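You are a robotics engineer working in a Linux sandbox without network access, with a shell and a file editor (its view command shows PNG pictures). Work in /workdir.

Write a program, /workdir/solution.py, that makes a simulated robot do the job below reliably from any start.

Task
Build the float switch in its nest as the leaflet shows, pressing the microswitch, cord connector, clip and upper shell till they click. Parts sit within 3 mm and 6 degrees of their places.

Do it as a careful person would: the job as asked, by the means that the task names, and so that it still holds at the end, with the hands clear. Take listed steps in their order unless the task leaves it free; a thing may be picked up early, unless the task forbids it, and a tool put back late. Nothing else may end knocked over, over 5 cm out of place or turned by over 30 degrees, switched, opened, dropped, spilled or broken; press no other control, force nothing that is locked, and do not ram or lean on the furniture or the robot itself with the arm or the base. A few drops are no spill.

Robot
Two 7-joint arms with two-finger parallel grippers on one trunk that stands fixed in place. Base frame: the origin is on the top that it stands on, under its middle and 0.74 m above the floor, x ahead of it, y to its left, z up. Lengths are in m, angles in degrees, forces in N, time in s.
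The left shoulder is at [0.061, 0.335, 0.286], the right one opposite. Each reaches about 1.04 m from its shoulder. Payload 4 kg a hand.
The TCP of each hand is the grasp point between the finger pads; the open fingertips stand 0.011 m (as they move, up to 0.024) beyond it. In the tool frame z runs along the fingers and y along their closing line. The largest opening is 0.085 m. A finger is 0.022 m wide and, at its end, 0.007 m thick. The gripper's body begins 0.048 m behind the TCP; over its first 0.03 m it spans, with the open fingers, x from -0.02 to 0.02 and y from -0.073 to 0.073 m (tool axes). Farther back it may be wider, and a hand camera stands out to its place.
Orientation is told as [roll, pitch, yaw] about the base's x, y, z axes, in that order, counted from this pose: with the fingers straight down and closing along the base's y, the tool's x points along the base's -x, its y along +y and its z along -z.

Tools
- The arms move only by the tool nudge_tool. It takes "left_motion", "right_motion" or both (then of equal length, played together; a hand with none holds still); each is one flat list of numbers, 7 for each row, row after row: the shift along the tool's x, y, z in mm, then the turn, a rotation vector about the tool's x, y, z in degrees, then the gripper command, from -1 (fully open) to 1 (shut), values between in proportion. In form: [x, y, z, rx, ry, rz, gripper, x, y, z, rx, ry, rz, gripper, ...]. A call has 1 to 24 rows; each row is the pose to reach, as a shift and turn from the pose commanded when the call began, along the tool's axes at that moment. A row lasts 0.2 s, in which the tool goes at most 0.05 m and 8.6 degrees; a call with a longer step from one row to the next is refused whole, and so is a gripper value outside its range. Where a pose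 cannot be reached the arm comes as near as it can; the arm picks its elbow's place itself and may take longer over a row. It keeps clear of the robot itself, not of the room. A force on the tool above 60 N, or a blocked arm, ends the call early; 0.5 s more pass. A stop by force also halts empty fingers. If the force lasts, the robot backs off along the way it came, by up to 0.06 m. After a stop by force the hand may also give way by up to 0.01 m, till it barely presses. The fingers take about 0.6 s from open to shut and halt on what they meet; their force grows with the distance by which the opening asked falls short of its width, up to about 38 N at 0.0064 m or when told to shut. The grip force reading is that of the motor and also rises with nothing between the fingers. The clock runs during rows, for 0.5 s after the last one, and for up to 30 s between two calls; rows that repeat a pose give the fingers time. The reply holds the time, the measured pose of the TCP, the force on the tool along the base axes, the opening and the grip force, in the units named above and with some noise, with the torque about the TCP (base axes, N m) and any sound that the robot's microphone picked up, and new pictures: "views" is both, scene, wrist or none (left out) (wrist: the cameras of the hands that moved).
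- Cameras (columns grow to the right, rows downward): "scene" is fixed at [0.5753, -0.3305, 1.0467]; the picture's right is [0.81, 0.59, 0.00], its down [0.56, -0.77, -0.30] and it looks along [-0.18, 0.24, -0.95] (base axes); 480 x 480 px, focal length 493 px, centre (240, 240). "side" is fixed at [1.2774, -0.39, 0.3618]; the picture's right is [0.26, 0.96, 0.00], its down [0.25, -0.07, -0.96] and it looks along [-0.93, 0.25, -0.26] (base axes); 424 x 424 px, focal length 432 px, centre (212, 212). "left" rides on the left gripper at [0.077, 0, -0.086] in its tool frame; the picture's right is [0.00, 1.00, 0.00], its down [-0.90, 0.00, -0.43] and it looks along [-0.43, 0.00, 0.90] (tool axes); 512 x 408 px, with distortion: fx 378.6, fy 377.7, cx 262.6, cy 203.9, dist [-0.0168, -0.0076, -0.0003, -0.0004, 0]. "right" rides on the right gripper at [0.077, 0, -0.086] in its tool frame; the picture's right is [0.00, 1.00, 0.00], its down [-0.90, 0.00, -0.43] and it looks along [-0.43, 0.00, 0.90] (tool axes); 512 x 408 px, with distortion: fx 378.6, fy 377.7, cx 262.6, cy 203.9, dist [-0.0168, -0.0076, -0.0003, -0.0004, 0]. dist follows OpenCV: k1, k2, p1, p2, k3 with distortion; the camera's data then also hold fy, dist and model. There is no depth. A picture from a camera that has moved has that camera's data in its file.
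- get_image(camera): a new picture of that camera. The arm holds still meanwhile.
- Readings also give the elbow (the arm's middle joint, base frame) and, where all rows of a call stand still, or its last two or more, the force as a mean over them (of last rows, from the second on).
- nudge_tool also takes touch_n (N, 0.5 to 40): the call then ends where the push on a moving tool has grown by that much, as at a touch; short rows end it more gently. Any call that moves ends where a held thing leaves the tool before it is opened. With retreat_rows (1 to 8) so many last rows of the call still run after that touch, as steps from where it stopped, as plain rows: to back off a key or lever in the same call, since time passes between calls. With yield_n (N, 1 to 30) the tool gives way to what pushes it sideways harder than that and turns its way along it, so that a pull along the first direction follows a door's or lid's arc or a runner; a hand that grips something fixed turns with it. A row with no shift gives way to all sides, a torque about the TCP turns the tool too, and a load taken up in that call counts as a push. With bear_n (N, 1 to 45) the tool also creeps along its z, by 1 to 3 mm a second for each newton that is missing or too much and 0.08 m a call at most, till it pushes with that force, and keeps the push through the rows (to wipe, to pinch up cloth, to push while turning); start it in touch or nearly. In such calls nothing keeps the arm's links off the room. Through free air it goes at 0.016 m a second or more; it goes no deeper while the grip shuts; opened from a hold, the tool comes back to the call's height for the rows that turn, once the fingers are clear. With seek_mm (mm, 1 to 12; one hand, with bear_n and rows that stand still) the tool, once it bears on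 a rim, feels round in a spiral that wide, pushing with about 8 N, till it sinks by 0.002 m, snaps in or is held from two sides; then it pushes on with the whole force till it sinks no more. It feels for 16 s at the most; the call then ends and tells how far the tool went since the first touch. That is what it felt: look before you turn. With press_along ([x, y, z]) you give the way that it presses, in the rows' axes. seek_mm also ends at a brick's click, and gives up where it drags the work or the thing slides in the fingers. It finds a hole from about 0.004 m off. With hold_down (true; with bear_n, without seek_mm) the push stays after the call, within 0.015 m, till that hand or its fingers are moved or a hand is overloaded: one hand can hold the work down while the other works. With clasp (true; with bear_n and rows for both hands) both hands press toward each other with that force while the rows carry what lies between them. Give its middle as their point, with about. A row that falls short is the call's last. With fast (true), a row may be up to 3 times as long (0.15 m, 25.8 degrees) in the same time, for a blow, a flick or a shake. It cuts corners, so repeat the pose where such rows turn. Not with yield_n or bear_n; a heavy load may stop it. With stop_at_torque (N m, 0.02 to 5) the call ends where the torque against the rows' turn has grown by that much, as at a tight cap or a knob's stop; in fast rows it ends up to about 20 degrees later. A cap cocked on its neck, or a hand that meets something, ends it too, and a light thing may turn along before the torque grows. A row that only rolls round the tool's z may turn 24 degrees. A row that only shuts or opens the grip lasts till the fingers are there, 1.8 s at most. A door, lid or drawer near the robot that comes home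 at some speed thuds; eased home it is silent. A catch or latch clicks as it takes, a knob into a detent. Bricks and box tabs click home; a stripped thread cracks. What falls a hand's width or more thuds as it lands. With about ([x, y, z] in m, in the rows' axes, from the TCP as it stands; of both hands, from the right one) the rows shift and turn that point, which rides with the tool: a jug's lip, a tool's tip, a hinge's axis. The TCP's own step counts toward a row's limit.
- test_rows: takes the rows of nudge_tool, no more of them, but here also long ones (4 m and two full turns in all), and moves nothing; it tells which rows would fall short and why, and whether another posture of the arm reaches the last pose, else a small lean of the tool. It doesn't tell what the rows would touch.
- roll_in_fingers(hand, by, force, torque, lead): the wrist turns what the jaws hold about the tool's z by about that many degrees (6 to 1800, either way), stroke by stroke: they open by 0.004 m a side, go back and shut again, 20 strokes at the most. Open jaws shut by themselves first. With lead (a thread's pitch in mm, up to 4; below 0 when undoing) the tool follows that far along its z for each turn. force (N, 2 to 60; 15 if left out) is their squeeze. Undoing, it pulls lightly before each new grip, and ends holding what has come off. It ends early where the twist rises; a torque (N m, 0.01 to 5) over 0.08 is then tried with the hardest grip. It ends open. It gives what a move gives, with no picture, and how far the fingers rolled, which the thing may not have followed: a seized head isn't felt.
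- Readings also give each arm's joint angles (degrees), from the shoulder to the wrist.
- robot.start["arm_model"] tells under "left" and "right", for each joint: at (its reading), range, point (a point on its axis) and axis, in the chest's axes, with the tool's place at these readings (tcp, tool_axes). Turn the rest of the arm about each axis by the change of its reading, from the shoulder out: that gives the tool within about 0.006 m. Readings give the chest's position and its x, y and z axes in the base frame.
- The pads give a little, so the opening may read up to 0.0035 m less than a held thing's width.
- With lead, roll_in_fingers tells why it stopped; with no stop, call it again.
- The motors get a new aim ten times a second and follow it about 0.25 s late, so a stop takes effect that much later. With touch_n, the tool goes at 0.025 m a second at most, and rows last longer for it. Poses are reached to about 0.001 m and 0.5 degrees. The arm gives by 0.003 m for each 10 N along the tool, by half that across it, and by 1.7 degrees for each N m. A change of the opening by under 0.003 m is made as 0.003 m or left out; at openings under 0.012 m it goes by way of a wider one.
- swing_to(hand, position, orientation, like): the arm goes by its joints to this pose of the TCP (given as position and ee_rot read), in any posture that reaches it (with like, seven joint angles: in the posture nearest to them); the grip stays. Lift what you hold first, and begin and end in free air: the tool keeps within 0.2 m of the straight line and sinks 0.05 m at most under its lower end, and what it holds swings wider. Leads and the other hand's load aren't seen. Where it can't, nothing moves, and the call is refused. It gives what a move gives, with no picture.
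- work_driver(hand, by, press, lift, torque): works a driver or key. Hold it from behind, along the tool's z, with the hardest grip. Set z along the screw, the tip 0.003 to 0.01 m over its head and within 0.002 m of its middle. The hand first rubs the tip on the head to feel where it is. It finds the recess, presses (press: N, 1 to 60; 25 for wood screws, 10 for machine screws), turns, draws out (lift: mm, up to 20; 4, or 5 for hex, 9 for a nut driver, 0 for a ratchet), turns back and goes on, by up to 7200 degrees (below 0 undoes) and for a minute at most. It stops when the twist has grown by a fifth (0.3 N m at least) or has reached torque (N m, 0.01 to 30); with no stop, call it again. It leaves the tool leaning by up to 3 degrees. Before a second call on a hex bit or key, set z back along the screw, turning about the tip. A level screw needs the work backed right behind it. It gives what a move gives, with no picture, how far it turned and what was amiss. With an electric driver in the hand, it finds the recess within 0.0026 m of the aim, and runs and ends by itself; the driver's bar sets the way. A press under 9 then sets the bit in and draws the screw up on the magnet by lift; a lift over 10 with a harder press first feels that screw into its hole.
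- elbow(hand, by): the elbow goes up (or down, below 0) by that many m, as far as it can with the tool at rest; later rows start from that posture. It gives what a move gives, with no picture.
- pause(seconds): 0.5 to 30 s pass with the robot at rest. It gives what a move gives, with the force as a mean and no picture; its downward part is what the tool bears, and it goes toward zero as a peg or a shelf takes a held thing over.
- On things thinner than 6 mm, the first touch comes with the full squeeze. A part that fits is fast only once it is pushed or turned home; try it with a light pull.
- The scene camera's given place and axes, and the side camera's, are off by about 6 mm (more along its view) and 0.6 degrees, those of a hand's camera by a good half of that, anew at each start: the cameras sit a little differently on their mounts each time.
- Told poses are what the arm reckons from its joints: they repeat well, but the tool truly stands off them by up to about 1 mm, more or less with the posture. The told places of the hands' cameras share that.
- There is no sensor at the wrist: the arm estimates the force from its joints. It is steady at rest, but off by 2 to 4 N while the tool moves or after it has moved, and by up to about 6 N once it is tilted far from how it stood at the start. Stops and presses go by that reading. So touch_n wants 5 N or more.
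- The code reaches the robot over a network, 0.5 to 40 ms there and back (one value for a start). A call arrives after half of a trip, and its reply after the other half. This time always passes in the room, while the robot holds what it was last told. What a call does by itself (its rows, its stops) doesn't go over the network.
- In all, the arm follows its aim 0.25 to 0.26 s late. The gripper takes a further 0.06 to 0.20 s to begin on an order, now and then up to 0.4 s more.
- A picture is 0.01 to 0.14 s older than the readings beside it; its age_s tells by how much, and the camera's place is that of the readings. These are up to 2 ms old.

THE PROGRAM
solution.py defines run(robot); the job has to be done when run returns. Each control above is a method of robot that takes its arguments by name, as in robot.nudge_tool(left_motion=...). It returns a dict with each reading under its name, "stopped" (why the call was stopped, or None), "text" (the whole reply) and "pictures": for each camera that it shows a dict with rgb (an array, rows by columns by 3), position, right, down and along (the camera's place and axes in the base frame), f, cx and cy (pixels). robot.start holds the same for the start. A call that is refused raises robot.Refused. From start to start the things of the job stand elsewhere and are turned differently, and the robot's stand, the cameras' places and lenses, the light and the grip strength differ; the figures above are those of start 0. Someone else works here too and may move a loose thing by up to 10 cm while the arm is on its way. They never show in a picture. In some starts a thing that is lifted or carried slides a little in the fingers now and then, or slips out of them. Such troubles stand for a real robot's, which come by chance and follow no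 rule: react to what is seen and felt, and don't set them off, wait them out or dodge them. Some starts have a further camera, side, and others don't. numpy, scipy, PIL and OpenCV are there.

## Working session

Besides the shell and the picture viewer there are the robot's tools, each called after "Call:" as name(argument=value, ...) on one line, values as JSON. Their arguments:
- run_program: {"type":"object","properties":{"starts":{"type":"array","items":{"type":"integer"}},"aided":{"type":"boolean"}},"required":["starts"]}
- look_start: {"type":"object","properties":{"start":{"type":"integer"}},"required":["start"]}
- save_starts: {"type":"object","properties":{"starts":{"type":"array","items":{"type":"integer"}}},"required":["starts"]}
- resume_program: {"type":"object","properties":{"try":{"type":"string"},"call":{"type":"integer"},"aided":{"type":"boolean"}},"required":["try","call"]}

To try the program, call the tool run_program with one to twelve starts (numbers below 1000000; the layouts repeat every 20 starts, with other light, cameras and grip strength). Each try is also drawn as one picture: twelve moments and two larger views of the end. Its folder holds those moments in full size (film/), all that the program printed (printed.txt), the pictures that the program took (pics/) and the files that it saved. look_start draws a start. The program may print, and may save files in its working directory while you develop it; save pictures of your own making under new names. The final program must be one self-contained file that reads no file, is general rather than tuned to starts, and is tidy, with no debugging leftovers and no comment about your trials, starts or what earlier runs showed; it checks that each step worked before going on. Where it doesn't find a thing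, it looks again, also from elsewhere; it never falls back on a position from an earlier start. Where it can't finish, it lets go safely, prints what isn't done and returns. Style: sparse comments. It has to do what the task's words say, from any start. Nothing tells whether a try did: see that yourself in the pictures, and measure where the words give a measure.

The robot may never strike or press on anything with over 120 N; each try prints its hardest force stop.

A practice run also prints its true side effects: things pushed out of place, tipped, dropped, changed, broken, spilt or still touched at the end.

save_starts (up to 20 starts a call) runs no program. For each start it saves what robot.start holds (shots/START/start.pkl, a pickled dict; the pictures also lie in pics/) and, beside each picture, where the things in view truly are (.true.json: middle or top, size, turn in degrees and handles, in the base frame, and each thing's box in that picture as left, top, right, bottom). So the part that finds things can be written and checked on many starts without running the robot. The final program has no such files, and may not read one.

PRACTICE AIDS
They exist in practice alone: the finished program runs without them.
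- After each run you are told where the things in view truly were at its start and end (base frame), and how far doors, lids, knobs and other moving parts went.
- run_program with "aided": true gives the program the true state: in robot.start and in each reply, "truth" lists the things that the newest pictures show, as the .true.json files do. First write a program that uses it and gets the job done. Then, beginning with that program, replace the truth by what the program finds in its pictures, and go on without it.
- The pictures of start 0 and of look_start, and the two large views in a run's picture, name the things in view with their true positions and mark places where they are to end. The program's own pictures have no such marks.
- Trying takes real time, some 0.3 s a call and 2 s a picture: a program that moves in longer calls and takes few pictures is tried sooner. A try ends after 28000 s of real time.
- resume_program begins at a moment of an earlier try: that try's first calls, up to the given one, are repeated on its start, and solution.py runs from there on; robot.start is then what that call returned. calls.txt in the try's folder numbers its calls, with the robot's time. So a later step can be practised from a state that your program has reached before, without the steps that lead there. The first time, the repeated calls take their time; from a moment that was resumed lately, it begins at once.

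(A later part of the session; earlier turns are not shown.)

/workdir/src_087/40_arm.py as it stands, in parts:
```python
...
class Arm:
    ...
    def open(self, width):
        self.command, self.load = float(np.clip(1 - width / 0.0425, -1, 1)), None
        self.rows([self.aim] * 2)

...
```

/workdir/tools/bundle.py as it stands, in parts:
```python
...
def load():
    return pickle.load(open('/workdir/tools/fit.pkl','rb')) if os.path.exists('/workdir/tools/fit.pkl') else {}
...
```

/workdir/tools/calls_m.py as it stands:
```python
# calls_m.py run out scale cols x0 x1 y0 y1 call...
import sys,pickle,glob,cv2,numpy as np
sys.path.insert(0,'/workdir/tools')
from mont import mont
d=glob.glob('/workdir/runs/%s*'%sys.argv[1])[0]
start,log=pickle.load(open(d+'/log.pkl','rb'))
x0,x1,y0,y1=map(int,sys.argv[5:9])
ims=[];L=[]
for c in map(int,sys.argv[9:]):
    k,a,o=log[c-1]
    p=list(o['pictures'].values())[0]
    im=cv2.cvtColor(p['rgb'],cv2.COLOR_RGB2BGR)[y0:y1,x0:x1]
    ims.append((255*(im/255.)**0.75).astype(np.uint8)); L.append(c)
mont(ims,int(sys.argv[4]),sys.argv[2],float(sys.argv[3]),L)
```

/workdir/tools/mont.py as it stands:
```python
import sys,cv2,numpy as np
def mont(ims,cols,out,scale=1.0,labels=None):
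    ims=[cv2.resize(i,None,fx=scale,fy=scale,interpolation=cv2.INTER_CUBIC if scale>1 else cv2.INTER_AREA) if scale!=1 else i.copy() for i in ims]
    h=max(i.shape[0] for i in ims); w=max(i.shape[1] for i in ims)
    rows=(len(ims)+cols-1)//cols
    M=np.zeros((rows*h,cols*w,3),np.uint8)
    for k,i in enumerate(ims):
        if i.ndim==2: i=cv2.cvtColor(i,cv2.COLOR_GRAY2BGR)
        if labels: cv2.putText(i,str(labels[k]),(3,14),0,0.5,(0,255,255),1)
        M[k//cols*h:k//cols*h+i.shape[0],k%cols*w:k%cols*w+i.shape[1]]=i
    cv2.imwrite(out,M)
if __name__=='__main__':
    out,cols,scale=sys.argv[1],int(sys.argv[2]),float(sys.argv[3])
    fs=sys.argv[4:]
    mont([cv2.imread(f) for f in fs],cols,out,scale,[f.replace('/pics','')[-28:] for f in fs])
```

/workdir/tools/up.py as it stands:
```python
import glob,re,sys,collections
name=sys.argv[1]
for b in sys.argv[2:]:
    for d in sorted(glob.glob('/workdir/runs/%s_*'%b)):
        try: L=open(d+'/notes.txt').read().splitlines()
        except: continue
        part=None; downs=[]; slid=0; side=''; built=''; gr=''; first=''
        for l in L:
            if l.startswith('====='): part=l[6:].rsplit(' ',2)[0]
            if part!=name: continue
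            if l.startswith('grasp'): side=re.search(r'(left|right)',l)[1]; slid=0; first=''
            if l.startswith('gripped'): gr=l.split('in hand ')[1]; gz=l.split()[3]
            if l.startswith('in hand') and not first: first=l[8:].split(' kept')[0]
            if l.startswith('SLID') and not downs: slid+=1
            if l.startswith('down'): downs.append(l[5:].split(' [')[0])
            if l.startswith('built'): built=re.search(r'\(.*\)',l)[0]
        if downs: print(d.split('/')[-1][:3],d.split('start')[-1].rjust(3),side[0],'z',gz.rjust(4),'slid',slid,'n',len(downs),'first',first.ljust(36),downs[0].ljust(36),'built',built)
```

```bash
cd /workdir && awk '/===== upper shell/{f=1} f' runs/087_start184/notes.txt | cut -c1-220; cat tools/x_probe.py
```

```text
===== upper shell 606.2 323
recognise upper shell 0.935 (415.4 87.5 0.4 | 0.0 -0.0 -92.8) colour 0.189
grasp (0, 0) True right width 0.057 lie None
track (415.9 86.9 0.2 | 0.0 0.0 -92.7) 0.892
track (415.8 87.0 0.6 | 0.0 0.0 -92.6) 0.838
gripped (416.0 86.6 0.4 | 0.1 0.2 -92.8) 0.838 width 0.057 in hand (0.7 -0.1 -0.3 | -0.0 -0.2 -0.3)
in hand (0.6 0.1 -0.2 | 0.0 -1.3 0.1) kept 0.743 free 0.814 px 0.624 0.057
in hand (0.7 -0.3 -0.6 | 0.1 -1.0 -0.5) kept 0.552 free 0.765 px 1.326 0.057
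SLID (0.7 -0.3 -0.6 | 0.1 -1.0 -0.5) kept 0.552 free 0.765 px 1.326 TRUE c(0.9 0.5 79.2) yaw -0 tilt 0 z [0.073, 0.102]
nest moved (0.0 -1.3 0.4 | 0.0 -0.0 -0.0) 0.68 / lower shell (0.3 -0.2 -0.0 | 0.0 -0.0 0.5) 0.47 / ball cage (0.3 -0.4 -0.0 | 0.0 -0.0 0.2) 0.27
hover error (1.4 1.2 55.5 | 0.2 -1.2 -0.8)
in hand (-0.8 0.1 0.1 | -0.0 0.4 0.1) kept 0.569 free 0.794 px 1.709 0.057
SLID (-0.8 0.1 0.1 | -0.0 0.4 0.1) kept 0.569 free 0.794 px 1.709 TRUE c(-1.1 0.9 49.7) yaw 1 tilt 1 z [0.042, 0.073]
nest moved (-0.1 -0.3 -0.3 | -0.0 -0.0 -0.1) 0.64 / lower shell (0.6 -0.3 0.0 | 0.0 0.0 0.6) 0.48 / ball cage (0.5 -0.3 0.0 | 0.0 0.0 0.1) 0.00
hover error (-1.8 0.7 26.0 | 0.1 0.3 0.3)
in hand (-0.0 -0.0 -0.0 | 0.0 -0.1 -0.0) kept 0.819 free 0.828 px 0.096 0.057
nest moved (-0.0 0.1 -0.3 | 0.0 -0.0 0.0) 0.65 / lower shell (0.7 -0.2 -0.0 | -0.0 0.0 0.5) 0.51 / ball cage (0.5 -0.3 0.0 | 0.0 0.0 0.1) 0.00
hover error (-1.0 0.1 25.9 | 0.2 0.1 0.0)
   [nudge_tool t=650.0] stopped in row 24 (right hand): the force on the tool changed by as much as was asked; the commanded pose now lies on the row's line, as far along as the tool got
in hand (0.6 0.1 1.4 | 0.0 -2.9 0.1) kept 0.596 free 0.887 px 1.845 0.057
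SLID (0.6 0.1 1.4 | 0.0 -2.9 0.1) kept 0.596 free 0.887 px 1.845 TRUE c(-1.0 1.0 29.3) yaw 1 tilt 3 z [0.019, 0.054]
down (-0.3 0.1 5.3 | 0.1 -2.7 0.1) [-1.6 -0.4  0.6] proud 7.574
in hand (0.1 -0.1 0.1 | 0.0 -0.9 -0.1) kept 0.766 free 0.819 px 0.467 0.057
nest moved (-0.0 0.2 0.4 | -0.0 -0.0 0.0) 0.66 / lower shell (0.7 -0.4 -0.0 | 0.0 0.0 0.6) 0.40 / ball cage (0.5 -0.3 0.0 | 0.0 0.0 0.1) 0.00
hover error (-0.1 0.4 29.0 | 0.3 -2.8 0.1)
in hand (0.1 -0.0 0.0 | 0.0 -0.6 0.0) kept 0.793 free 0.823 px 0.329 0.057
nest moved (0.1 -0.2 0.0 | 0.0 -0.0 -0.0) 0.68 / lower shell (0.9 -0.1 0.0 | -0.0 0.0 0.5) 0.61 / ball cage (0.5 -0.3 0.0 | 0.0 0.0 0.1) 0.00
hover error (-1.4 0.2 26.2 | 0.3 0.0 0.1)
   [nudge_tool t=661.2] stopped in row 24 (right hand): the force on the tool changed by as much as was asked; the commanded pose now lies on the row's line, as far along as the tool got
in hand (0.4 0.0 0.8 | 0.0 -2.4 0.1) kept 0.728 free 0.887 px 0.999 0.057
down (-0.4 0.3 4.9 | 0.2 -0.3 0.1) [-1.2 -2.   1.2] proud 5.228
in hand (0.5 -0.0 0.9 | 0.1 -3.4 -0.0) kept 0.608 free 0.822 px 1.113 0.057
nest moved (0.2 -0.0 -0.2 | 0.0 -0.0 0.0) 0.71 / lower shell (0.9 -0.2 -0.0 | 0.0 -0.0 0.5) 0.37 / ball cage (0.5 -0.3 0.0 | 0.0 0.0 0.1) 0.00
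hover error (-0.9 0.6 30.6 | 0.1 0.1 0.1)
in hand (0.4 -0.0 0.9 | 0.1 -3.1 -0.0) kept 0.63 free 0.837 px 1.093 0.057
nest moved (-0.1 -0.1 -0.0 | 0.0 -0.0 -0.0) 0.70 / lower shell (0.8 -0.3 -0.0 | -0.0 -0.0 0.6) 0.39 / ball cage (0.5 -0.3 0.0 | 0.0 0.0 0.1) 0.00
hover error (-0.6 -0.1 26.0 | 0.0 0.2 0.1)
   [nudge_tool t=670.5] stopped in row 15 (right hand): the force on the tool changed by as much as was asked; the commanded pose now lies on the row's line, as far along as the tool got
in hand (-1.0 -0.0 -1.9 | -0.1 5.2 0.1) kept 0.493 free 0.839 px 2.437 0.057
SLID (-1.0 -0.0 -1.9 | -0.1 5.2 0.1) kept 0.493 free 0.839 px 2.437 TRUE c(1.8 1.2 37.1) yaw 1 tilt 5 z [0.026, 0.064]
down (-0.6 0.6 13.5 | -0.1 5.5 0.2) [-1.2 -0.6 -0.7] proud 18.183
in hand (0.1 -0.0 0.0 | 0.0 -0.7 -0.1) kept 0.78 free 0.805 px 0.387 0.057
nest moved (-0.1 0.1 -0.2 | 0.0 -0.0 0.0) 0.71 / lower shell (0.8 -0.0 -0.0 | -0.0 -0.0 0.5) 0.31 / ball cage (0.5 -0.3 0.0 | 0.0 0.0 0.1) 0.00
hover error (0.2 0.3 26.0 | -0.0 5.4 0.2)
in hand (0.1 -0.1 0.1 | 0.0 -0.8 -0.2) kept 0.77 free 0.811 px 0.423 0.057
nest moved (-0.2 -0.2 0.1 | -0.0 -0.0 -0.0) 0.62 / lower shell (0.9 -0.2 -0.0 | -0.0 -0.0 0.5) 0.47 / ball cage (0.5 -0.3 0.0 | 0.0 0.0 0.1) 0.00
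hover error (-0.2 0.4 25.6 | 0.3 -0.2 0.1)
in hand (-0.1 -0.0 0.0 | 0.0 0.3 -0.0) kept 0.897 free 0.898 px 0.138 0.057
down (0.3 0.4 1.9 | 0.1 -0.0 0.0) [-2.9 -0.3  4.4] proud 2.009
nest moved (0.2 0.3 0.2 | -0.0 -0.0 0.0) 0.68 / lower shell (0.9 -0.2 0.0 | 0.0 0.0 0.5) 0.00 / ball cage (0.5 -0.3 0.0 | 0.0 0.0 0.1) 0.00
built upper shell (-0.1 0.2 1.3 | -0.4 -1.0 -0.1) 0.83 TRUE c(-0.1 1.0 26.0) yaw 1 tilt 0 z [0.019, 0.048]
   [nudge_tool t=692.9] stopped in row 12 (right hand): the force on the tool changed by as much as was asked; the commanded pose now lies on the row's line, as far along as the tool got
press touch (-0.0 -0.0 -0.1 | 0.2 0.0 -0.1) [-1.4 -0.8  0.6]
push 0.01 [-0.7 -0.7 15.2] (-0.0 0.1 0.4 | -0.1 -0.4 -0.1)
   [nudge_tool t=695.5] heard: snap
push 0.013 [-1.  -1.2 18.7] (0.2 -0.3 1.3 | -0.2 -0.5 -0.1)
ALL DONE
END sim time 704.9 calls 380 real 693
import numpy as np
from scipy.spatial.transform import Rotation
class P:
    """Moves in the nest's axes (mm) from the commanded pose at the resume."""
    def __init__(s,robot):
        s.r=robot; o=robot.start; s.side=min(('left','right'),key=lambda k:o[k+'_position'][2]); s.st={}
        s.see(robot.get_image(camera='scene')); s.see(robot.get_image(camera=s.side))
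        R=Rotation.from_euler('xyz',o[s.side+'_ee_rot'],degrees=True).as_matrix()@np.diag([-1,1,-1])
        s.N=Rotation.from_euler('z',s.st['lower shell']['yaw'],degrees=True).as_matrix()
        s.M=R.T@s.N; s.at=np.zeros(3); s.grip=1; s.p0=np.array(o[s.side+'_position']); s.c0=np.array(s.st['lower shell']['centre'])
    def see(s,o): s.st.update({t['name']:t for t in o.get('truth') or []})
    def go(s,p,pace=1.0,**k):
        p=np.array(p,float); n=max(1,int(np.ceil(np.linalg.norm(p-s.at)/pace)))
        pts=list(np.linspace(s.at,p,n+1)[1:])+[p]
        for i in range(0,len(pts),24):
            rows=[float(x) for q in pts[i:i+24] for x in (*s.M@(q-s.at),0,0,0,s.grip)]
            s.o=s.r.nudge_tool(**{s.side+'_motion':rows},**k); s.at=pts[i:i+24][-1]; s.see(s.o)
            if s.o['stopped']:
                s.at=np.r_[s.at[:2],(np.array(s.o[s.side+'_position'])-s.p0)[2]*1000]; return False
        return True
    def tell(s,tag):
        rel=lambda n: s.N.T@(np.array(s.st[n]['centre'])-s.c0)*1000
        print(tag,(s.N.T@(np.array(s.o[s.side+'_position'])-s.p0)*1000).round(1),'Fz',s.o[s.side+'_contact_force'][2],*['%s %.0f/%.0f'%(n[-5:],*rel(n)[:2]) for n in ('lower shell','ball cage','striker','steel ball','upper shell') if n in s.st],'z %.0f'%(s.st['upper shell']['centre'][2]*1000),'tilt',s.st['upper shell']['tilt'],flush=True)
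def probe(robot,offsets):
    x=P(robot); down=(x.st['upper shell']['centre'][2]-0.0345)*1000
    for dx,dy in offsets:
        x.go((dx-0.6,dy,0),5); ok=x.go((dx-0.6,dy,-down),touch_n=7); x.tell('%4.1f %4.1f %s'%(dx,dy,ok))
        if x.st['upper shell']['tilt']>2: break
        x.go((dx-0.6,dy,0),3)
```

```bash
cd /workdir && awk '/===== upper shell/{f=1} f' runs/087_start187/notes.txt | grep -v "^nest moved\|^in hand\|^track\|^guesses\|stopped in row" | cut -c1-170 | head -150
```

```text
===== upper shell 372.0 249
recognise upper shell 0.894 (434.4 -84.5 0.6 | 0.0 0.0 -114.2) colour 0.975
grasp (0, 0) True left width 0.057 lie None
gripped (434.6 -84.0 0.5 | 0.0 0.0 -114.4) 0.793 width 0.057 in hand (-0.1 -0.1 -0.5 | -0.0 0.1 -0.3)
TROUBLE Trouble('the upper shell slipped out of the fingers') 387.2 260
===== upper shell 387.2 260
astray upper shell score 17.198 share 0.813 [426.5 -67.4  15.1] yaw -113.137 lean 0.021 TRUE c(427.0 -67.0 14.0) yaw -113.0 tilt 0 z [0.0, 0.029]
astray took 5.642 views 263 265
grasp (0, 0) True right width 0.057 lie None
gripped (427.5 -68.5 0.5 | -0.0 -0.0 -112.9) 0.853 width 0.057 in hand (0.2 -0.0 -0.2 | -0.1 -0.1 0.1)
TROUBLE Trouble('the upper shell slipped out of the fingers') 426.8 276
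===== upper shell 426.8 276
astray upper shell score 17.859 share 0.85 [460.8  -9.6  15. ] yaw -87.884 lean 0.018 TRUE c(460.0 -8.0 14.0) yaw -88.0 tilt 0 z [0.0, 0.029]
astray took 5.187 views 278 280
grasp (0, 0) True left width 0.057 lie None
gripped (459.1 -8.8 -0.0 | -0.2 -0.2 -87.5) 0.825 width 0.057 in hand (0.2 0.0 0.2 | -0.0 -0.0 0.2)
SLID (-0.4 -0.0 -0.9 | -0.0 1.4 0.0) kept 0.599 free 0.83 px 1.21 TRUE c(-2.1 0.2 81.1) yaw -0 tilt 0 z [0.074, 0.103]
hover error (-0.1 0.0 55.3 | -0.1 1.1 0.2)
hover error (-0.7 -0.4 25.5 | 0.2 -0.2 0.2)
SLID (0.5 0.0 1.0 | 0.0 -2.6 -0.1) kept 0.424 free 0.838 px 2.013 TRUE c(-2.4 0.3 28.8) yaw -0 tilt 4 z [0.019, 0.055]
down (0.2 0.3 4.0 | 0.0 -2.7 0.1) [ 0.3  1.5 -2.2] proud 6.295
hover error (-0.1 0.2 28.2 | 0.1 -2.6 0.1)
hover error (-0.5 0.4 26.4 | 0.0 -0.3 0.2)
SLID (0.4 -0.0 0.9 | -0.0 -2.4 -0.0) kept 0.468 free 0.792 px 1.765 TRUE c(-2.3 0.1 29.0) yaw -0 tilt 4 z [0.019, 0.055]
down (0.3 0.3 4.5 | -0.1 -2.9 0.1) [-0.5  0.7  0.4] proud 6.951
hover error (-1.1 0.1 27.5 | -0.1 -3.0 0.1)
hover error (-0.9 0.4 26.4 | -0.1 -0.6 0.1)
SLID (0.5 0.0 0.8 | -0.0 -1.9 0.0) kept 0.497 free 0.797 px 1.73 TRUE c(-1.4 1.2 28.8) yaw -0 tilt 4 z [0.019, 0.055]
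down (0.9 0.7 4.1 | -0.2 -2.8 0.1) [-1.2  2.4  4.8] proud 6.481
hover error (1.5 0.2 25.6 | -0.2 -2.6 0.1)
hover error (-1.4 0.8 26.7 | 0.2 -0.7 0.1)
SLID (0.4 -0.0 1.0 | 0.1 -2.8 0.0) kept 0.439 free 0.761 px 2.273 TRUE c(-3.5 1.3 28.2) yaw -0 tilt 5 z [0.017, 0.055]
down (-0.3 0.8 3.9 | 0.2 -3.7 0.2) [-1.8  1.6  3.6] proud 7.074
hover error (-0.6 0.2 24.5 | 0.2 -3.5 0.2)
hover error (-1.1 0.6 26.7 | -0.1 -0.6 0.1)
SLID (0.4 -0.0 0.8 | -0.0 -2.2 -0.0) kept 0.505 free 0.743 px 1.796 TRUE c(-3.3 2.1 29.0) yaw -0 tilt 4 z [0.019, 0.055]
down (-0.2 0.6 4.3 | -0.1 -3.0 0.1) [-2.2  2.3  6.3] proud 6.83
hover error (-0.2 1.3 24.7 | -0.1 -2.7 0.1)
hover error (-0.8 0.5 26.5 | 0.2 -0.6 0.1)
SLID (0.4 0.0 0.8 | -0.0 -2.1 -0.0) kept 0.492 free 0.719 px 1.931 TRUE c(-2.4 0.2 29.0) yaw -0 tilt 4 z [0.019, 0.055]
down (0.6 0.9 4.5 | 0.1 -2.8 0.0) [-0.9  1.1 -1.9] proud 6.92
hover error (-1.0 -0.1 27.7 | 0.2 -3.0 0.1)
hover error (-0.9 1.0 26.6 | 0.1 -0.9 0.0)
SLID (0.2 -0.0 0.8 | -0.1 -2.1 -0.1) kept 0.479 free 0.719 px 1.784 TRUE c(-1.3 1.0 29.0) yaw -0 tilt 4 z [0.019, 0.055]
down (0.1 1.1 4.3 | -0.1 -3.2 0.0) [-1.7  1.3  5.3] proud 7.005
hover error (2.5 0.8 25.3 | 0.0 -3.0 -0.0)
hover error (-0.8 0.7 26.6 | 0.3 -0.8 0.0)
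SLID (0.4 -0.0 1.2 | -0.1 -3.4 -0.1) kept 0.348 free 0.717 px 3.426 TRUE c(-3.3 1.2 28.0) yaw -0 tilt 5 z [0.017, 0.055]
down (0.7 0.7 3.6 | 0.0 -4.4 -0.0) [-0.9  2.1  3.5] proud 7.251
TROUBLE Trouble('the upper shell does not go in') 570.6 357
===== upper shell 570.6 357
set down at (374.0 102.4 0.0 | 0.0 0.0 -89.9)
===== upper shell 583.9 364
recognise upper shell 0.704 (373.9 101.9 0.4 | 0.0 0.0 -89.7) colour 0.308
grasp (0, 0) True right width 0.057 lie None
gripped (375.5 101.3 0.1 | -0.2 -0.3 -90.0) 0.86 width 0.057 in hand (-0.0 -0.1 0.2 | -0.0 -0.1 -0.1)
hover error (-1.2 -1.4 56.5 | -0.1 -0.2 0.2)
hover error (-0.9 0.1 25.3 | -0.1 -0.2 0.2)
SLID (0.6 -0.0 0.8 | 0.0 -2.8 -0.0) kept 0.461 free 0.86 px 2.624 TRUE c(-3.4 -1.1 28.8) yaw 0 tilt 4 z [0.019, 0.055]
down (0.5 0.1 4.5 | -0.1 -3.0 0.3) [-1.5  0.2  2.2] proud 6.989
hover error (0.4 0.3 27.6 | -0.0 -3.0 0.2)
hover error (-0.9 0.2 26.1 | -0.2 -0.3 0.3)
SLID (0.4 0.0 1.0 | 0.0 -2.6 -0.0) kept 0.557 free 0.846 px 1.577 TRUE c(-3.2 -0.3 28.8) yaw 0 tilt 4 z [0.018, 0.055]
down (0.2 0.7 4.4 | -0.2 -3.1 0.2) [-0.8 -0.5  7.5] proud 7.063
hover error (-0.9 0.5 25.0 | -0.2 -3.0 0.2)
hover error (-0.8 0.1 26.5 | -0.2 -0.6 0.3)
SLID (0.4 0.0 0.9 | 0.0 -2.5 -0.0) kept 0.598 free 0.851 px 1.565 TRUE c(-3.4 -0.2 29.1) yaw 0 tilt 4 z [0.018, 0.055]
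down (-0.5 0.5 4.6 | -0.2 -3.2 0.3) [-0.9  0.5  7.9] proud 7.353
hover error (1.9 0.0 24.9 | -0.2 -3.1 0.3)
hover error (-1.4 0.5 26.6 | -0.1 -0.5 0.3)
SLID (0.4 -0.0 1.3 | -0.0 -3.6 0.0) kept 0.501 free 0.826 px 2.338 TRUE c(-4.3 -0.2 28.0) yaw 0 tilt 5 z [0.017, 0.055]
down (-0.1 0.8 4.1 | -0.2 -4.3 0.3) [-2.4  1.3  7. ] proud 7.787
hover error (-0.6 -0.4 24.8 | -0.1 -4.1 0.3)
hover error (-1.3 0.1 26.4 | -0.2 -0.3 0.3)
SLID (0.5 -0.0 1.2 | -0.0 -3.2 -0.0) kept 0.472 free 0.775 px 2.343 TRUE c(-3.5 0.9 29.0) yaw 0 tilt 4 z [0.018, 0.055]
down (0.1 0.8 4.9 | -0.3 -3.6 0.3) [-1.  -0.3 10.1] proud 7.964
hover error (0.4 1.5 24.3 | -0.2 -3.5 0.3)
hover error (-1.0 0.5 27.0 | -0.2 -0.5 0.4)
SLID (0.4 -0.0 1.1 | -0.1 -3.3 0.0) kept 0.468 free 0.782 px 2.976 TRUE c(-3.5 -1.2 28.9) yaw 0 tilt 4 z [0.018, 0.055]
down (0.0 0.4 4.6 | -0.3 -4.0 0.4) [-1.3 -0.4  8.3] proud 8.069
hover error (-1.3 -0.7 24.7 | -0.3 -3.8 0.4)
hover error (-1.4 0.1 26.2 | -0.2 -0.4 0.4)
SLID (0.7 0.1 1.3 | 0.2 -3.8 -0.2) kept 0.403 free 0.762 px 3.839 TRUE c(-1.3 -1.3 28.8) yaw 0 tilt 4 z [0.018, 0.055]
down (0.6 0.3 5.1 | 0.0 -4.3 0.2) [-0.1 -0.3  9.1] proud 8.726
hover error (2.6 0.4 23.8 | 0.0 -4.2 0.2)
hover error (-1.3 0.2 26.4 | -0.1 -0.2 0.1)
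SLID (0.8 -0.0 2.0 | -0.1 -5.0 0.0) kept 0.324 free 0.789 px 4.55 TRUE c(-5.2 -0.2 28.1) yaw 0 tilt 5 z [0.017, 0.055]
down (0.3 0.5 4.1 | -0.2 -5.4 0.2) [-0.8  1.2  6.6] proud 8.661
TROUBLE Trouble('the upper shell does not go in') 714.5 443
===== upper shell 714.5 443
set down at (302.0 126.4 0.0 | 0.0 0.0 -90.1)
===== upper shell 729.0 451
recognise upper shell 0.795 (301.4 126.8 0.3 | 0.0 0.0 -89.9) colour 0.125
grasp (0, 0) False right width 0.057 lie 0.0
gripped (301.5 127.0 0.6 | -0.1 -0.2 -90.3) 0.877 width 0.057 in hand (0.2 0.1 -0.1 | -0.2 -0.1 0.2)
set down at (278.0 126.4 0.0 | 0.0 0.0 -90.1)
===== upper shell 762.1 467
astray upper shell score 18.354 share 0.868 [277.8 127.3  14.7] yaw -90.426 lean 0.008 TRUE c(277.0 128.0 14.0) yaw -90.0 tilt 0 z [0.0, 0.029]
astray took 6.023 views 469 471
grasp (0, 0) True right width 0.057 lie None
gripped (277.9 127.1 0.5 | -0.0 -0.1 -90.7) 0.865 width 0.057 in hand (0.3 -0.1 0.1 | -0.1 0.0 -0.4)
hover error (-1.3 0.2 56.9 | 0.2 -0.0 -0.2)
SLID (0.1 -0.0 -0.5 | 0.0 -0.9 -0.0) kept 0.629 free 0.855 px 1.212 TRUE c(-2.0 -1.4 48.9) yaw 0 tilt 0 z [0.043, 0.071]
hover error (-0.6 0.3 25.3 | 0.2 -1.0 -0.2)
hover error (-0.9 -0.0 26.0 | -0.0 -0.2 -0.1)
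down (-0.3 -0.1 1.4 | -0.1 -0.4 -0.1) [-1.1 -0.4  5.5] proud 1.755
built upper shell (0.2 0.1 1.5 | -0.4 -0.9 0.1) 0.911 TRUE c(-2.1 -0.7 25.9) yaw 0 tilt 0 z [0.019, 0.048]
press touch (0.3 -0.3 -1.0 | -0.2 0.2 -0.0) [-0.6 -1.   1.4]
push 0.01 [-0.7 -1.7 22.3] (0.3 -0.1 0.0 | -0.6 0.6 -0.0)
   [nudge_tool t=820.9] heard: snap
push 0.013 [ 0.  -2.1 26.7] (0.6 -0.1 0.8 | -0.7 0.4 -0.0)
ALL DONE
END sim time 830.2 calls 504 real 872
```

```bash
cd /workdir && awk '/===== upper shell/{f=1} f' runs/087_start192/notes.txt | cut -c1-190; python3 tools/up.py "upper shell" 056 064 070 | cut -c1-140
```

```text
===== upper shell 325.1 208
recognise upper shell 0.877 (418.0 -96.1 -0.0 | 0.0 0.0 69.9) colour 0.03
grasp (0, 0) True right width 0.057 lie None
track (417.5 -96.9 -0.1 | 0.0 0.0 70.3) 0.952
track (417.4 -96.7 0.0 | -0.0 0.0 70.4) 0.887
gripped (417.6 -96.8 0.4 | 0.0 -0.5 70.3) 0.882 width 0.057 in hand (-0.2 -0.1 -0.1 | -0.1 -0.4 -0.2)
in hand (0.2 0.3 -0.9 | -0.0 0.4 0.5) kept 0.82 free 0.915 px 1.577 0.057
in hand (0.4 -0.2 -0.7 | 0.0 -0.5 -0.4) kept 0.717 free 0.874 px 1.136 0.057
nest moved (-0.0 0.1 0.3 | 0.0 0.0 0.0) 0.75 / lower shell (-0.6 0.0 0.0 | 0.0 0.0 0.2) 0.70 / ball cage (-0.1 0.1 0.0 | -0.0 0.0 0.3) 0.38
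hover error (0.0 -0.1 55.9 | 0.1 0.2 -0.1)
in hand (-0.1 -0.1 -0.6 | 0.0 0.1 -0.2) kept 0.687 free 0.848 px 0.936 0.057
nest moved (-0.1 -0.1 -0.3 | 0.0 0.0 -0.0) 0.79 / lower shell (-1.0 -0.0 -0.0 | -0.0 -0.0 0.3) 0.55 / ball cage (-0.4 0.1 0.0 | 0.0 0.0 0.3) 0.00
hover error (-0.7 -0.0 25.7 | 0.1 0.2 -0.1)
   [nudge_tool t=370.1] stopped in row 24 (right hand): the force on the tool changed by as much as was asked; the commanded pose now lies on the row's line, as far along as the tool got
in hand (0.6 -0.0 1.2 | 0.0 -4.3 -0.1) kept 0.548 free 0.945 px 1.73 0.057
SLID (0.6 -0.0 1.2 | 0.0 -4.3 -0.1) kept 0.548 free 0.945 px 1.73 TRUE c(-2.2 -1.3 29.4) yaw -0 tilt 4 z [0.019, 0.055]
down (0.6 0.2 5.7 | 0.1 -4.3 -0.3) [ 1.4 -0.3  0.8] proud 9.349
in hand (0.1 -0.0 -0.0 | 0.0 -0.5 -0.1) kept 0.86 free 0.876 px 0.222 0.057
nest moved (0.1 0.1 0.2 | 0.0 0.0 -0.0) 0.78 / lower shell (-0.4 -0.1 0.0 | 0.0 0.0 0.4) 0.62 / ball cage (-0.4 0.1 0.0 | 0.0 0.0 0.3) 0.00
hover error (-0.2 0.3 26.4 | 0.1 -4.1 -0.3)
in hand (0.1 0.0 0.0 | 0.0 -0.4 0.0) kept 0.849 free 0.863 px 0.122 0.057
nest moved (0.1 -0.2 0.1 | 0.0 0.0 0.0) 0.75 / lower shell (-0.4 -0.1 -0.0 | -0.0 -0.0 0.4) 0.76 / ball cage (-0.4 0.1 0.0 | 0.0 0.0 0.3) 0.00
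hover error (-0.5 0.1 25.7 | -0.1 0.1 0.1)
in hand (0.2 0.0 0.2 | 0.0 -0.7 0.0) kept 0.922 free 0.941 px 0.253 0.057
down (-0.4 0.1 1.7 | 0.0 0.2 -0.1) [-1.1 -0.3  2.8] proud 1.86
nest moved (-0.0 -0.1 -0.2 | 0.0 0.0 -0.0) 0.77 / lower shell (-0.4 -0.1 0.0 | 0.0 0.0 0.4) 0.00 / ball cage (-0.4 0.1 0.0 | 0.0 0.0 0.3) 0.00
built upper shell (0.1 0.4 1.5 | 0.3 -1.0 0.1) 0.906 TRUE c(-1.4 -1.1 26.4) yaw -0 tilt 0 z [0.019, 0.048]
   [nudge_tool t=392.6] stopped in row 11 (right hand): the force on the tool changed by as much as was asked; the commanded pose now lies on the row's line, as far along as the tool got
press touch (0.3 0.4 -1.0 | -0.2 0.0 0.1) [ 0.6 -0.4 -2.6]
push 0.01 [ 0.9 -1.9 21.7] (0.3 0.3 -0.3 | -0.7 0.1 0.1)
   [nudge_tool t=395.3] heard: snap
push 0.013 [ 2.  -2.3 27.5] (0.3 -0.1 0.7 | -0.8 0.1 0.1)
ALL DONE
END sim time 404.0 calls 247 real 416
056 139 r z -0.6 slid 1 n 2 first (0.1 0.2 -0.4 | -0.0 0.2 0.4)        (0.5 0.1 5.3 | 0.1 -3.5 0.6)         built (-0.2 0.2 2.6 | 0.8 -0.7 0
056 140 r z  0.3 slid 0 n 1 first (0.3 0.0 -0.1 | -0.0 -0.4 0.1)       (0.5 0.3 2.3 | -0.1 -0.2 0.1)        built (0.6 0.1 1.6 | 0.1 -1.1 0.
056 141 r z  0.0 slid 1 n 1 first (0.3 0.0 -0.3 | -0.0 -0.7 0.1)       (0.8 0.4 1.7 | 0.1 -0.1 -0.1)        built (0.5 -0.2 1.6 | 0.2 -0.9 -
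056 142 r z  0.2 slid 0 n 1 first (0.1 -0.1 -0.3 | -0.0 -0.1 -0.2)     (0.7 0.1 2.1 | -0.1 -0.2 0.0)        built (0.1 -0.0 2.3 | -0.5 -0.6 
056 143 l z  0.3 slid 1 n 2 first (0.3 -0.3 -1.0 | 0.1 0.4 -0.7)       (0.9 -0.6 6.2 | 0.1 -3.6 -0.4)       built (0.4 0.0 1.7 | 0.2 -0.7 -0
056 144 r z  0.3 slid 0 n 1 first (0.5 0.1 0.1 | -0.0 -1.3 0.2)        (0.3 0.3 2.0 | 0.0 -0.2 -0.0)        built (0.7 0.4 1.3 | -0.5 -1.2 -
056 145 l z  1.0 slid 0 n 1 first (0.3 0.1 0.1 | 0.0 -0.8 0.3)         (0.2 -0.1 2.4 | -0.0 0.0 -0.1)       built (0.3 0.1 1.8 | 0.7 -0.5 0.
056 146 r z -0.9 slid 0 n 1 first (0.2 -0.0 -0.3 | 0.0 -0.3 0.0)       (0.5 -0.2 1.9 | 0.0 -0.1 -0.2)       built (0.4 0.1 1.9 | -0.4 -1.1 0
056 147 l z  0.4 slid 0 n 1 first (0.3 0.0 -0.1 | -0.0 -0.5 0.1)       (0.2 -0.1 2.2 | 0.1 0.0 0.1)         built (-0.0 -0.1 1.9 | 0.0 -0.6 
056 148 l z  0.8 slid 0 n 1 first (0.2 0.1 -0.2 | 0.1 -0.3 0.1)        (0.5 -0.6 2.1 | -0.0 -0.2 -0.1)      built (0.4 -0.1 2.0 | 0.3 -0.6 0
056 149 r z -0.6 slid 0 n 1 first (0.3 0.0 -0.1 | 0.0 -0.7 0.1)        (0.7 0.4 1.9 | 0.1 0.0 0.1)          built (0.5 0.4 1.9 | 0.0 -0.6 0.
056 150 r z -0.5 slid 0 n 1 first (0.2 0.0 0.1 | -0.0 -0.4 0.1)        (0.2 0.5 2.1 | -0.1 0.1 -0.2)        built (0.2 -0.0 1.9 | -0.1 -0.6 
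064 157 r z  0.3 slid 0 n 1 first (0.3 0.0 -0.2 | 0.0 -0.5 -0.1)       (0.6 0.2 2.5 | -0.1 0.1 -0.2)        built (0.5 0.1 1.1 | -0.3 0.8 -0
064 161 r z  0.4 slid 3 n 8 first (0.4 0.1 -0.5 | -0.0 -0.7 0.1)       (0.6 -0.4 4.9 | -0.1 -3.0 0.3)       built (-0.6 0.2 1.1 | -0.7 -1.8 
064 162 r z  0.6 slid 0 n 1 first (0.3 -0.1 -0.6 | 0.0 -0.2 -0.2)      (0.6 0.5 2.2 | -0.1 -0.2 -0.0)       built (0.6 0.2 1.8 | -0.4 -0.8 -
064 163 l z  1.0 slid 0 n 1 first (0.2 -0.2 -0.9 | 0.1 0.5 -0.4)       (0.7 0.0 2.2 | -0.0 -0.2 0.2)        built (0.4 -0.2 2.0 | -0.2 -0.6 
064 164 r z  0.5 slid 2 n 6 first (0.7 0.0 -0.3 | 0.0 -1.2 0.2)        (-0.3 0.2 10.6 | -0.0 9.3 -0.1)      built (0.6 -0.1 1.2 | 0.9 -0.6 0
064 165 l z  0.6 slid 0 n 1 first (0.3 -0.2 -0.7 | 0.0 -0.1 -0.3)      (1.0 -0.2 2.5 | -0.2 -0.4 0.1)       built (0.1 0.4 0.0 | 0.2 -0.9 0.
064 166 r z  0.5 slid 0 n 1 first (0.2 0.1 0.0 | -0.0 -0.4 0.1)        (0.5 0.3 2.3 | -0.1 -0.1 -0.2)       built (0.1 0.4 2.1 | -0.6 -1.0 0
064 167 l z  0.1 slid 0 n 2 first (0.4 0.1 -0.2 | 0.0 -0.7 0.2)        (0.9 -0.3 18.2 | -0.1 0.1 0.0)       built (0.6 0.5 1.5 | 0.4 -0.8 0.
064 168 r z  0.1 slid 0 n 1 first (0.3 0.0 -0.1 | -0.0 -0.7 0.1)       (0.1 0.0 2.1 | 0.0 0.1 -0.1)         built (0.3 0.2 1.3 | -0.1 -1.2 0
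064 169 r z  0.0 slid 3 n 2 first (0.4 -0.2 -0.6 | 0.0 -0.3 -0.4)      (0.2 0.2 5.1 | 0.1 -4.4 0.3)         built (0.4 0.1 1.1 | 0.1 -1.4 0.
064 170 l z  0.1 slid 2 n 2 first (2.1 -0.5 -1.7 | 0.0 4.0 -1.1)       (1.0 -0.4 16.7 | -0.2 0.0 -0.0)      built (0.5 -0.0 1.2 | -0.2 -0.9 
064 171 l z  1.0 slid 2 n 1 first (0.4 -0.1 -0.7 | -0.0 -0.3 -0.1)     (0.3 -0.1 1.6 | -0.1 -0.2 -0.1)      built (0.3 0.0 1.4 | -0.1 -0.9 0
070 172 l z  0.7 slid 2 n 4 first (0.3 0.2 -0.9 | -0.1 -0.0 0.3)       (0.7 0.3 17.2 | 0.1 0.0 0.0)         built (-0.3 0.2 1.1 | -0.6 -1.1 
070 173 r z  1.0 slid 0 n 1 first (0.1 0.1 -0.4 | 0.0 -0.1 0.2)        (0.5 0.2 2.6 | -0.1 -0.1 -0.1)       built (0.4 0.0 1.9 | -0.1 -0.6 -
070 174 r z  0.4 slid 1 n 1 first (0.4 0.1 0.1 | 0.0 -1.2 0.3)         (0.2 0.3 1.7 | -0.0 -0.3 0.2)        built (0.3 -0.1 1.6 | -0.4 -0.8 
070 175 l z  0.4 slid 0 n 1 first (0.4 0.0 -0.1 | 0.1 -1.0 0.1)        (0.1 -0.1 2.0 | -0.1 0.1 0.0)        built (0.1 0.3 1.7 | -0.4 -0.7 0
070 176 r z  0.3 slid 0 n 1 first (0.1 0.1 -0.3 | -0.0 -0.0 0.3)       (0.5 0.4 1.4 | 0.0 -0.2 -0.0)        built (0.2 0.5 1.9 | 0.1 -0.6 0.
070 177 r z  0.5 slid 0 n 1 first (0.2 0.1 -0.0 | -0.0 -0.2 0.1)       (0.1 0.3 2.5 | -0.0 -0.3 0.1)        built (0.1 0.2 2.1 | -0.1 -0.4 0
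070 178 r z -0.4 slid 1 n 1 first (0.6 -0.2 -0.9 | 0.0 -0.7 -0.2)      (0.3 0.1 0.6 | -0.0 -0.3 -0.0)       built (0.6 0.5 0.8 | -0.1 -1.3 0
070 179 r z  0.2 slid 1 n 1 first (0.1 0.2 -0.4 | -0.0 0.3 0.3)        (0.6 0.4 2.1 | 0.1 -0.5 -0.2)        built (0.5 0.6 1.8 | -0.2 -0.6 0
070 180 r z  0.8 slid 0 n 1 first (0.3 0.1 -0.2 | -0.0 -0.4 0.1)       (0.2 0.3 2.7 | -0.1 -0.3 -0.0)       built (0.5 0.3 1.8 | 0.3 -0.7 0.
070 181 r z  0.4 slid 2 n 1 first (0.4 0.0 -0.2 | -0.0 -0.8 0.0)       (-0.1 0.5 1.6 | 0.1 -0.2 0.1)        built (0.3 0.5 1.2 | -0.2 -1.3 0
070 182 l z  0.4 slid 2 n 2 first (0.4 0.1 0.1 | 0.0 -1.1 0.2)         (1.2 -0.2 6.6 | -0.1 -3.0 -0.0)      built (0.7 -0.4 1.4 | -0.2 -0.9 
070 183 l z  0.5 slid 2 n 1 first (0.6 -0.1 -1.7 | 0.0 0.1 -0.3)       (0.5 -0.8 1.2 | -0.0 -0.6 0.0)       built (0.4 -0.5 1.1 | -0.0 -1.2 
```

```bash
cd /workdir && grep -n "^built\|^=====" runs/087_start187/notes.txt | cut -c1-170 | head -40; python3 - <<'E'
import pickle,numpy as np
s,log=pickle.load(open('runs/087_start187/log.pkl','rb'))
for i,(k,a,o) in enumerate(log):
    if i>370 and k=='get_image':
        side=a['camera']
        if side in('left','right'): print(i+1,side,o[side+'_position'],o[side+'_ee_rot'],o[side+'_width'])
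E
```

```text
21:===== lower shell 35.9 27
29:===== lower shell 65.5 42
48:built lower shell (-1.0 -0.1 0.4 | -0.4 0.4 0.2) 0.768 TRUE c(-1.8 -0.9 9.2) yaw 0 tilt 0 z [0.008, 0.025]
49:===== microswitch 106.0 67
84:built microswitch (-0.2 -0.1 1.4 | 0.3 1.0 0.1) 0.567 TRUE c(21.1 -1.1 17.3) yaw 0 tilt 0 z [0.019, 0.03]
89:===== cord connector 165.0 111
106:built cord connector (0.3 -0.1 1.1 | 0.1 -0.7 0.1) 0.739 TRUE c(56.0 -1.3 14.9) yaw 0 tilt 0 z [0.015, 0.031]
113:===== ball cage 209.3 142
120:===== ball cage 220.5 149
136:built ball cage (-0.1 0.1 0.7 | 0.0 0.2 -0.4) 0.744 TRUE c(-19.5 -1.1 12.4) yaw 0 tilt 0 z [0.012, 0.028]
137:===== striker 260.1 172
154:built striker (1.0 0.0 1.0 | -0.0 -0.8 -0.4) 0.664 TRUE c(3.2 0.2 17.0) yaw -0 tilt 0 z [0.015, 0.035]
155:===== steel ball 303.2 195
171:built steel ball (0.2 0.2 0.1 | -0.2 0.1 -0.1) 0.63 TRUE c(-22.1 1.2 17.1) yaw 135 tilt 0 z [0.015, 0.034]
172:===== clip 327.7 217
189:built clip (-0.3 0.1 2.0 | 0.3 0.3 -0.1) 0.643 TRUE c(-18.1 1.2 25.1) yaw 180 tilt 0 z [0.025, 0.041]
197:===== upper shell 372.0 249
205:===== upper shell 387.2 260
215:===== upper shell 426.8 276
301:===== upper shell 570.6 357
305:===== upper shell 583.9 364
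386:===== upper shell 714.5 443
390:===== upper shell 729.0 451
397:===== upper shell 762.1 467
419:built upper shell (0.2 0.1 1.5 | -0.4 -0.9 0.1) 0.911 TRUE c(-2.1 -0.7 25.9) yaw 0 tilt 0 z [0.019, 0.048]Traceback (most recent call last):
  File "<stdin>", line 6, in <module>
KeyError: 'right_position'
```

```bash
cd /workdir && python3 - <<'E'
import pickle,numpy as np
s,log=pickle.load(open('runs/087_start187/log.pkl','rb'))
last=None
for i,(k,a,o) in enumerate(log):
    if 'right_position' in o: last=o
    if (370<i<395 or i>478) and k=='get_image':
        side=a['camera']
        t={t['name']:t for t in o.get('truth') or []}
        if side in('left','right'): print(i+1,side,last[side+'_position'],last[side+'_ee_rot'],last[side+'_width'], *['%s %s y%s'%(n[:7],np.round(np.array(t[n]['centre'])*1000),t[n]['yaw']) for n in ('lower shell','cord connector','upper shell') if n in t])
E
```

```text
373 right [0.3741, 0.1257, 0.0505] [0.2, 0.2, 90.2] 0.073 lower s [300. -53.  17.] y-90.0 cord co [ 300. -111.   22.] y-90.0 upper s [374. 103.  14.] y-90.0
376 right [0.3742, 0.1265, 0.0257] [0.1, 0.2, 90.2] 0.0574 lower s [300. -53.  17.] y-90.0 cord co [ 300. -111.   22.] y-90.0 upper s [374. 103.  14.] y-90.0
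378 right [0.3741, 0.1262, 0.0907] [0.2, 0.2, 90.2] 0.0574 lower s [300. -53.  17.] y-90.0 cord co [ 300. -111.   22.] y-90.0 upper s [374. 103.  79.] y-90.0
380 right [0.299, -0.0264, 0.0998] [0.1, 0.0, 90.1] 0.0574 lower s [300. -53.  17.] y-90.0 cord co [ 300. -111.   22.] y-90.0 upper s [299. -50.  88.] y-90.0
382 right [0.3004, -0.0267, 0.0683] [0.1, 0.1, 90.2] 0.0574 lower s [300. -53.  17.] y-90.0 cord co [ 300. -111.   22.] y-90.0 upper s [300. -50.  57.] y-90.0
386 right [0.3005, -0.0274, 0.0467] [0.1, 0.1, 90.2] 0.0574 lower s [300. -53.  16.] y-90.0 cord co [ 300. -111.   22.] y-90.0 upper s [300. -50.  37.] y-90.0
388 right [0.3008, -0.0273, 0.0698] [0.1, 0.0, 90.2] 0.0574 lower s [300. -53.  17.] y-90.0 cord co [ 300. -111.   22.] y-90.0 upper s [301. -50.  60.] y-90.0
390 right [0.3009, -0.0273, 0.0694] [0.2, -2.6, 90.2] 0.0574 lower s [300. -53.  17.] y-90.0 cord co [ 300. -111.   22.] y-90.0 upper s [301. -50.  58.] y-90.0
394 right [0.3014, -0.0276, 0.0467] [0.2, -2.4, 90.1] 0.0574 lower s [300. -53.  16.] y-90.0 cord co [ 300. -111.   22.] y-90.0 upper s [301. -50.  37.] y-90.0
480 right [0.2774, 0.1519, 0.0258] [0.0, 0.0, -90.2] 0.0574 lower s [300. -53.  17.] y-90.0 cord co [ 300. -111.   22.] y-89.0 upper s [277. 128.  14.] y-90.0
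482 right [0.2773, 0.1523, 0.1157] [0.0, 0.0, -90.2] 0.0574 lower s [300. -53.  17.] y-90.0 cord co [ 300. -111.   22.] y-89.0 upper s [277. 128. 104.] y-90.0
484 right [0.3004, -0.0274, 0.1] [0.3, 0.0, -89.8] 0.0574 lower s [300. -53.  17.] y-90.0 cord co [ 300. -111.   22.] y-89.0 upper s [301. -51.  88.] y-90.0
486 right [0.3002, -0.0279, 0.0686] [0.2, 0.0, -89.8] 0.0574 lower s [300. -53.  17.] y-90.0 cord co [ 300. -111.   22.] y-89.0 upper s [300. -52.  57.] y-90.0
488 right [0.3002, -0.0279, 0.0697] [0.0, 0.7, -89.8] 0.0574 lower s [300. -53.  17.] y-90.0 cord co [ 300. -111.   22.] y-89.0 upper s [300. -52.  58.] y-90.0
492 right [0.3, -0.0284, 0.045] [0.0, 0.5, -89.8] 0.0574 lower s [300. -52.  16.] y-90.0 cord co [ 300. -110.   22.] y-89.0 upper s [300. -52.  33.] y-90.0
495 right [0.3, -0.0289, 0.0778] [0.1, 0.7, -89.7] 0.0654 lower s [300. -52.  17.] y-90.0 cord co [ 300. -110.   22.] y-89.0 upper s [300. -52.  34.] y-90.0
```

```bash
cd /workdir && python3 tools/calls_m.py 087_start187 /tmp/m.png 1 3 0 512 0 408 380 382 386 484 486 492; awk '/===== upper shell 583/{f=1} f' runs/087_start187/notes.txt | head -24 | cut -c1-200;  awk '/===== upper shell 762/{f=1} f' runs/087_start187/notes.txt | head -28 | cut -c1-200
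```

```text
===== upper shell 583.9 364
recognise upper shell 0.704 (373.9 101.9 0.4 | 0.0 0.0 -89.7) colour 0.308
grasp (0, 0) True right width 0.057 lie None
track (375.1 101.1 0.4 | 0.0 -0.0 -89.6) 0.898
track (375.3 101.5 0.1 | 0.0 -0.0 -89.7) 0.838
gripped (375.5 101.3 0.1 | -0.2 -0.3 -90.0) 0.86 width 0.057 in hand (-0.0 -0.1 0.2 | -0.0 -0.1 -0.1)
in hand (-0.3 -0.1 -0.7 | 0.1 0.9 -0.0) kept 0.754 free 0.904 px 1.074 0.057
in hand (-0.3 -0.1 -0.8 | -0.0 1.1 0.0) kept 0.783 free 0.882 px 0.813 0.057
nest moved (1.3 1.5 0.3 | 0.0 -0.0 -0.1) 0.93 / lower shell (-1.0 0.2 0.0 | 0.0 0.0 -0.1) 0.00 / ball cage (-0.2 0.2 0.0 | 0.0 0.0 0.1) 0.00
hover error (-1.2 -1.4 56.5 | -0.1 -0.2 0.2)
in hand (-0.3 -0.0 -0.9 | -0.0 1.6 -0.0) kept 0.735 free 0.881 px 0.887 0.057
nest moved (-0.2 -0.2 -0.1 | 0.0 -0.0 -0.0) 0.94 / lower shell (-1.0 0.2 -0.0 | 0.0 0.0 -0.1) 0.00 / ball cage (-0.2 0.2 0.0 | 0.0 0.0 0.1) 0.00
hover error (-0.9 0.1 25.3 | -0.1 -0.2 0.2)
   [nudge_tool t=624.0] stopped in row 5 (right hand): the force on the tool changed by as much as was asked; the commanded pose now lies on the row's line, as far along as the tool got
in hand (0.6 -0.0 0.8 | 0.0 -2.8 -0.0) kept 0.461 free 0.86 px 2.624 0.057
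SLID (0.6 -0.0 0.8 | 0.0 -2.8 -0.0) kept 0.461 free 0.86 px 2.624 TRUE c(-3.4 -1.1 28.8) yaw 0 tilt 4 z [0.019, 0.055]
down (0.5 0.1 4.5 | -0.1 -3.0 0.3) [-1.5  0.2  2.2] proud 6.989
in hand (0.0 0.0 0.0 | 0.0 -0.1 -0.0) kept 0.839 free 0.844 px 0.055 0.057
nest moved (0.2 0.1 -0.1 | 0.0 -0.0 -0.0) 0.97 / lower shell (-1.0 0.2 -0.0 | 0.0 0.0 -0.1) 0.00 / ball cage (-0.2 0.2 0.0 | 0.0 0.0 0.1) 0.00
hover error (0.4 0.3 27.6 | -0.0 -3.0 0.2)
in hand (-0.0 -0.0 0.1 | -0.0 -0.1 -0.0) kept 0.839 free 0.841 px 0.094 0.057
nest moved (-0.3 0.1 0.1 | 0.0 -0.0 -0.0) 0.95 / lower shell (-1.0 0.2 -0.0 | 0.0 0.0 -0.1) 0.00 / ball cage (-0.2 0.2 0.0 | 0.0 0.0 0.1) 0.00
hover error (-0.9 0.2 26.1 | -0.2 -0.3 0.3)
in hand (0.4 0.0 1.0 | 0.0 -2.6 -0.0) kept 0.557 free 0.846 px 1.577 0.057
===== upper shell 762.1 467
guesses upper shell [7.93, 6.61, 5.37, 5.17, 5.13, 4.76, 4.75, 4.15]
astray upper shell score 18.354 share 0.868 [277.8 127.3  14.7] yaw -90.426 lean 0.008 TRUE c(277.0 128.0 14.0) yaw -90.0 tilt 0 z [0.0, 0.029]
astray took 6.023 views 469 471
grasp (0, 0) True right width 0.057 lie None
track (277.6 127.1 0.3 | 0.0 0.0 -90.5) 0.944
track (277.8 127.2 0.3 | -0.0 0.0 -90.5) 0.903
gripped (277.9 127.1 0.5 | -0.0 -0.1 -90.7) 0.865 width 0.057 in hand (0.3 -0.1 0.1 | -0.1 0.0 -0.4)
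in hand (0.6 -0.0 -0.3 | 0.0 -1.1 -0.0) kept 0.789 free 0.89 px 0.69 0.057
in hand (0.7 -0.2 -0.6 | 0.0 -1.3 -0.3) kept 0.653 free 0.824 px 1.072 0.057
nest moved (0.8 0.2 0.2 | -0.0 0.0 0.1) 0.73 / lower shell (-0.3 -0.0 0.0 | -0.0 0.0 -0.0) 0.49 / ball cage (-0.1 0.2 0.0 | 0.0 0.0 0.0) 0.36
hover error (-1.3 0.2 56.9 | 0.2 -0.0 -0.2)
in hand (0.1 -0.0 -0.5 | 0.0 -0.9 -0.0) kept 0.629 free 0.855 px 1.212 0.057
SLID (0.1 -0.0 -0.5 | 0.0 -0.9 -0.0) kept 0.629 free 0.855 px 1.212 TRUE c(-2.0 -1.4 48.9) yaw 0 tilt 0 z [0.043, 0.071]
nest moved (0.1 -0.4 -0.1 | -0.0 0.0 -0.0) 0.78 / lower shell (-0.2 -0.1 0.0 | 0.0 0.0 -0.0) 0.56 / ball cage (-0.2 0.2 0.0 | 0.0 0.0 0.1) 0.00
hover error (-0.6 0.3 25.3 | 0.2 -1.0 -0.2)
in hand (-0.0 0.0 0.0 | 0.0 0.1 -0.0) kept 0.835 free 0.839 px 0.06 0.057
nest moved (-0.2 0.1 -0.2 | -0.0 0.0 -0.0) 0.74 / lower shell (-0.2 -0.1 0.0 | 0.0 0.0 -0.1) 0.58 / ball cage (-0.2 0.2 0.0 | 0.0 0.0 0.1) 0.00
hover error (-0.9 -0.0 26.0 | -0.0 -0.2 -0.1)
in hand (-0.0 0.1 0.2 | 0.0 0.2 0.1) kept 0.918 free 0.935 px 0.344 0.057
down (-0.3 -0.1 1.4 | -0.1 -0.4 -0.1) [-1.1 -0.4  5.5] proud 1.755
nest moved (0.2 -0.3 0.2 | -0.0 0.0 0.0) 0.76 / lower shell (-0.2 -0.1 -0.0 | 0.0 0.0 -0.1) 0.00 / ball cage (-0.2 0.2 0.0 | 0.0 0.0 0.1) 0.00
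built upper shell (0.2 0.1 1.5 | -0.4 -0.9 0.1) 0.911 TRUE c(-2.1 -0.7 25.9) yaw 0 tilt 0 z [0.019, 0.048]
   [nudge_tool t=818.3] stopped in row 11 (right hand): the force on the tool changed by as much as was asked; the commanded pose now lies on the row's line, as far along as the tool got
press touch (0.3 -0.3 -1.0 | -0.2 0.2 -0.0) [-0.6 -1.   1.4]
push 0.01 [-0.7 -1.7 22.3] (0.3 -0.1 0.0 | -0.6 0.6 -0.0)
   [nudge_tool t=820.9] heard: snap
push 0.013 [ 0.  -2.1 26.7] (0.6 -0.1 0.8 | -0.7 0.4 -0.0)
```

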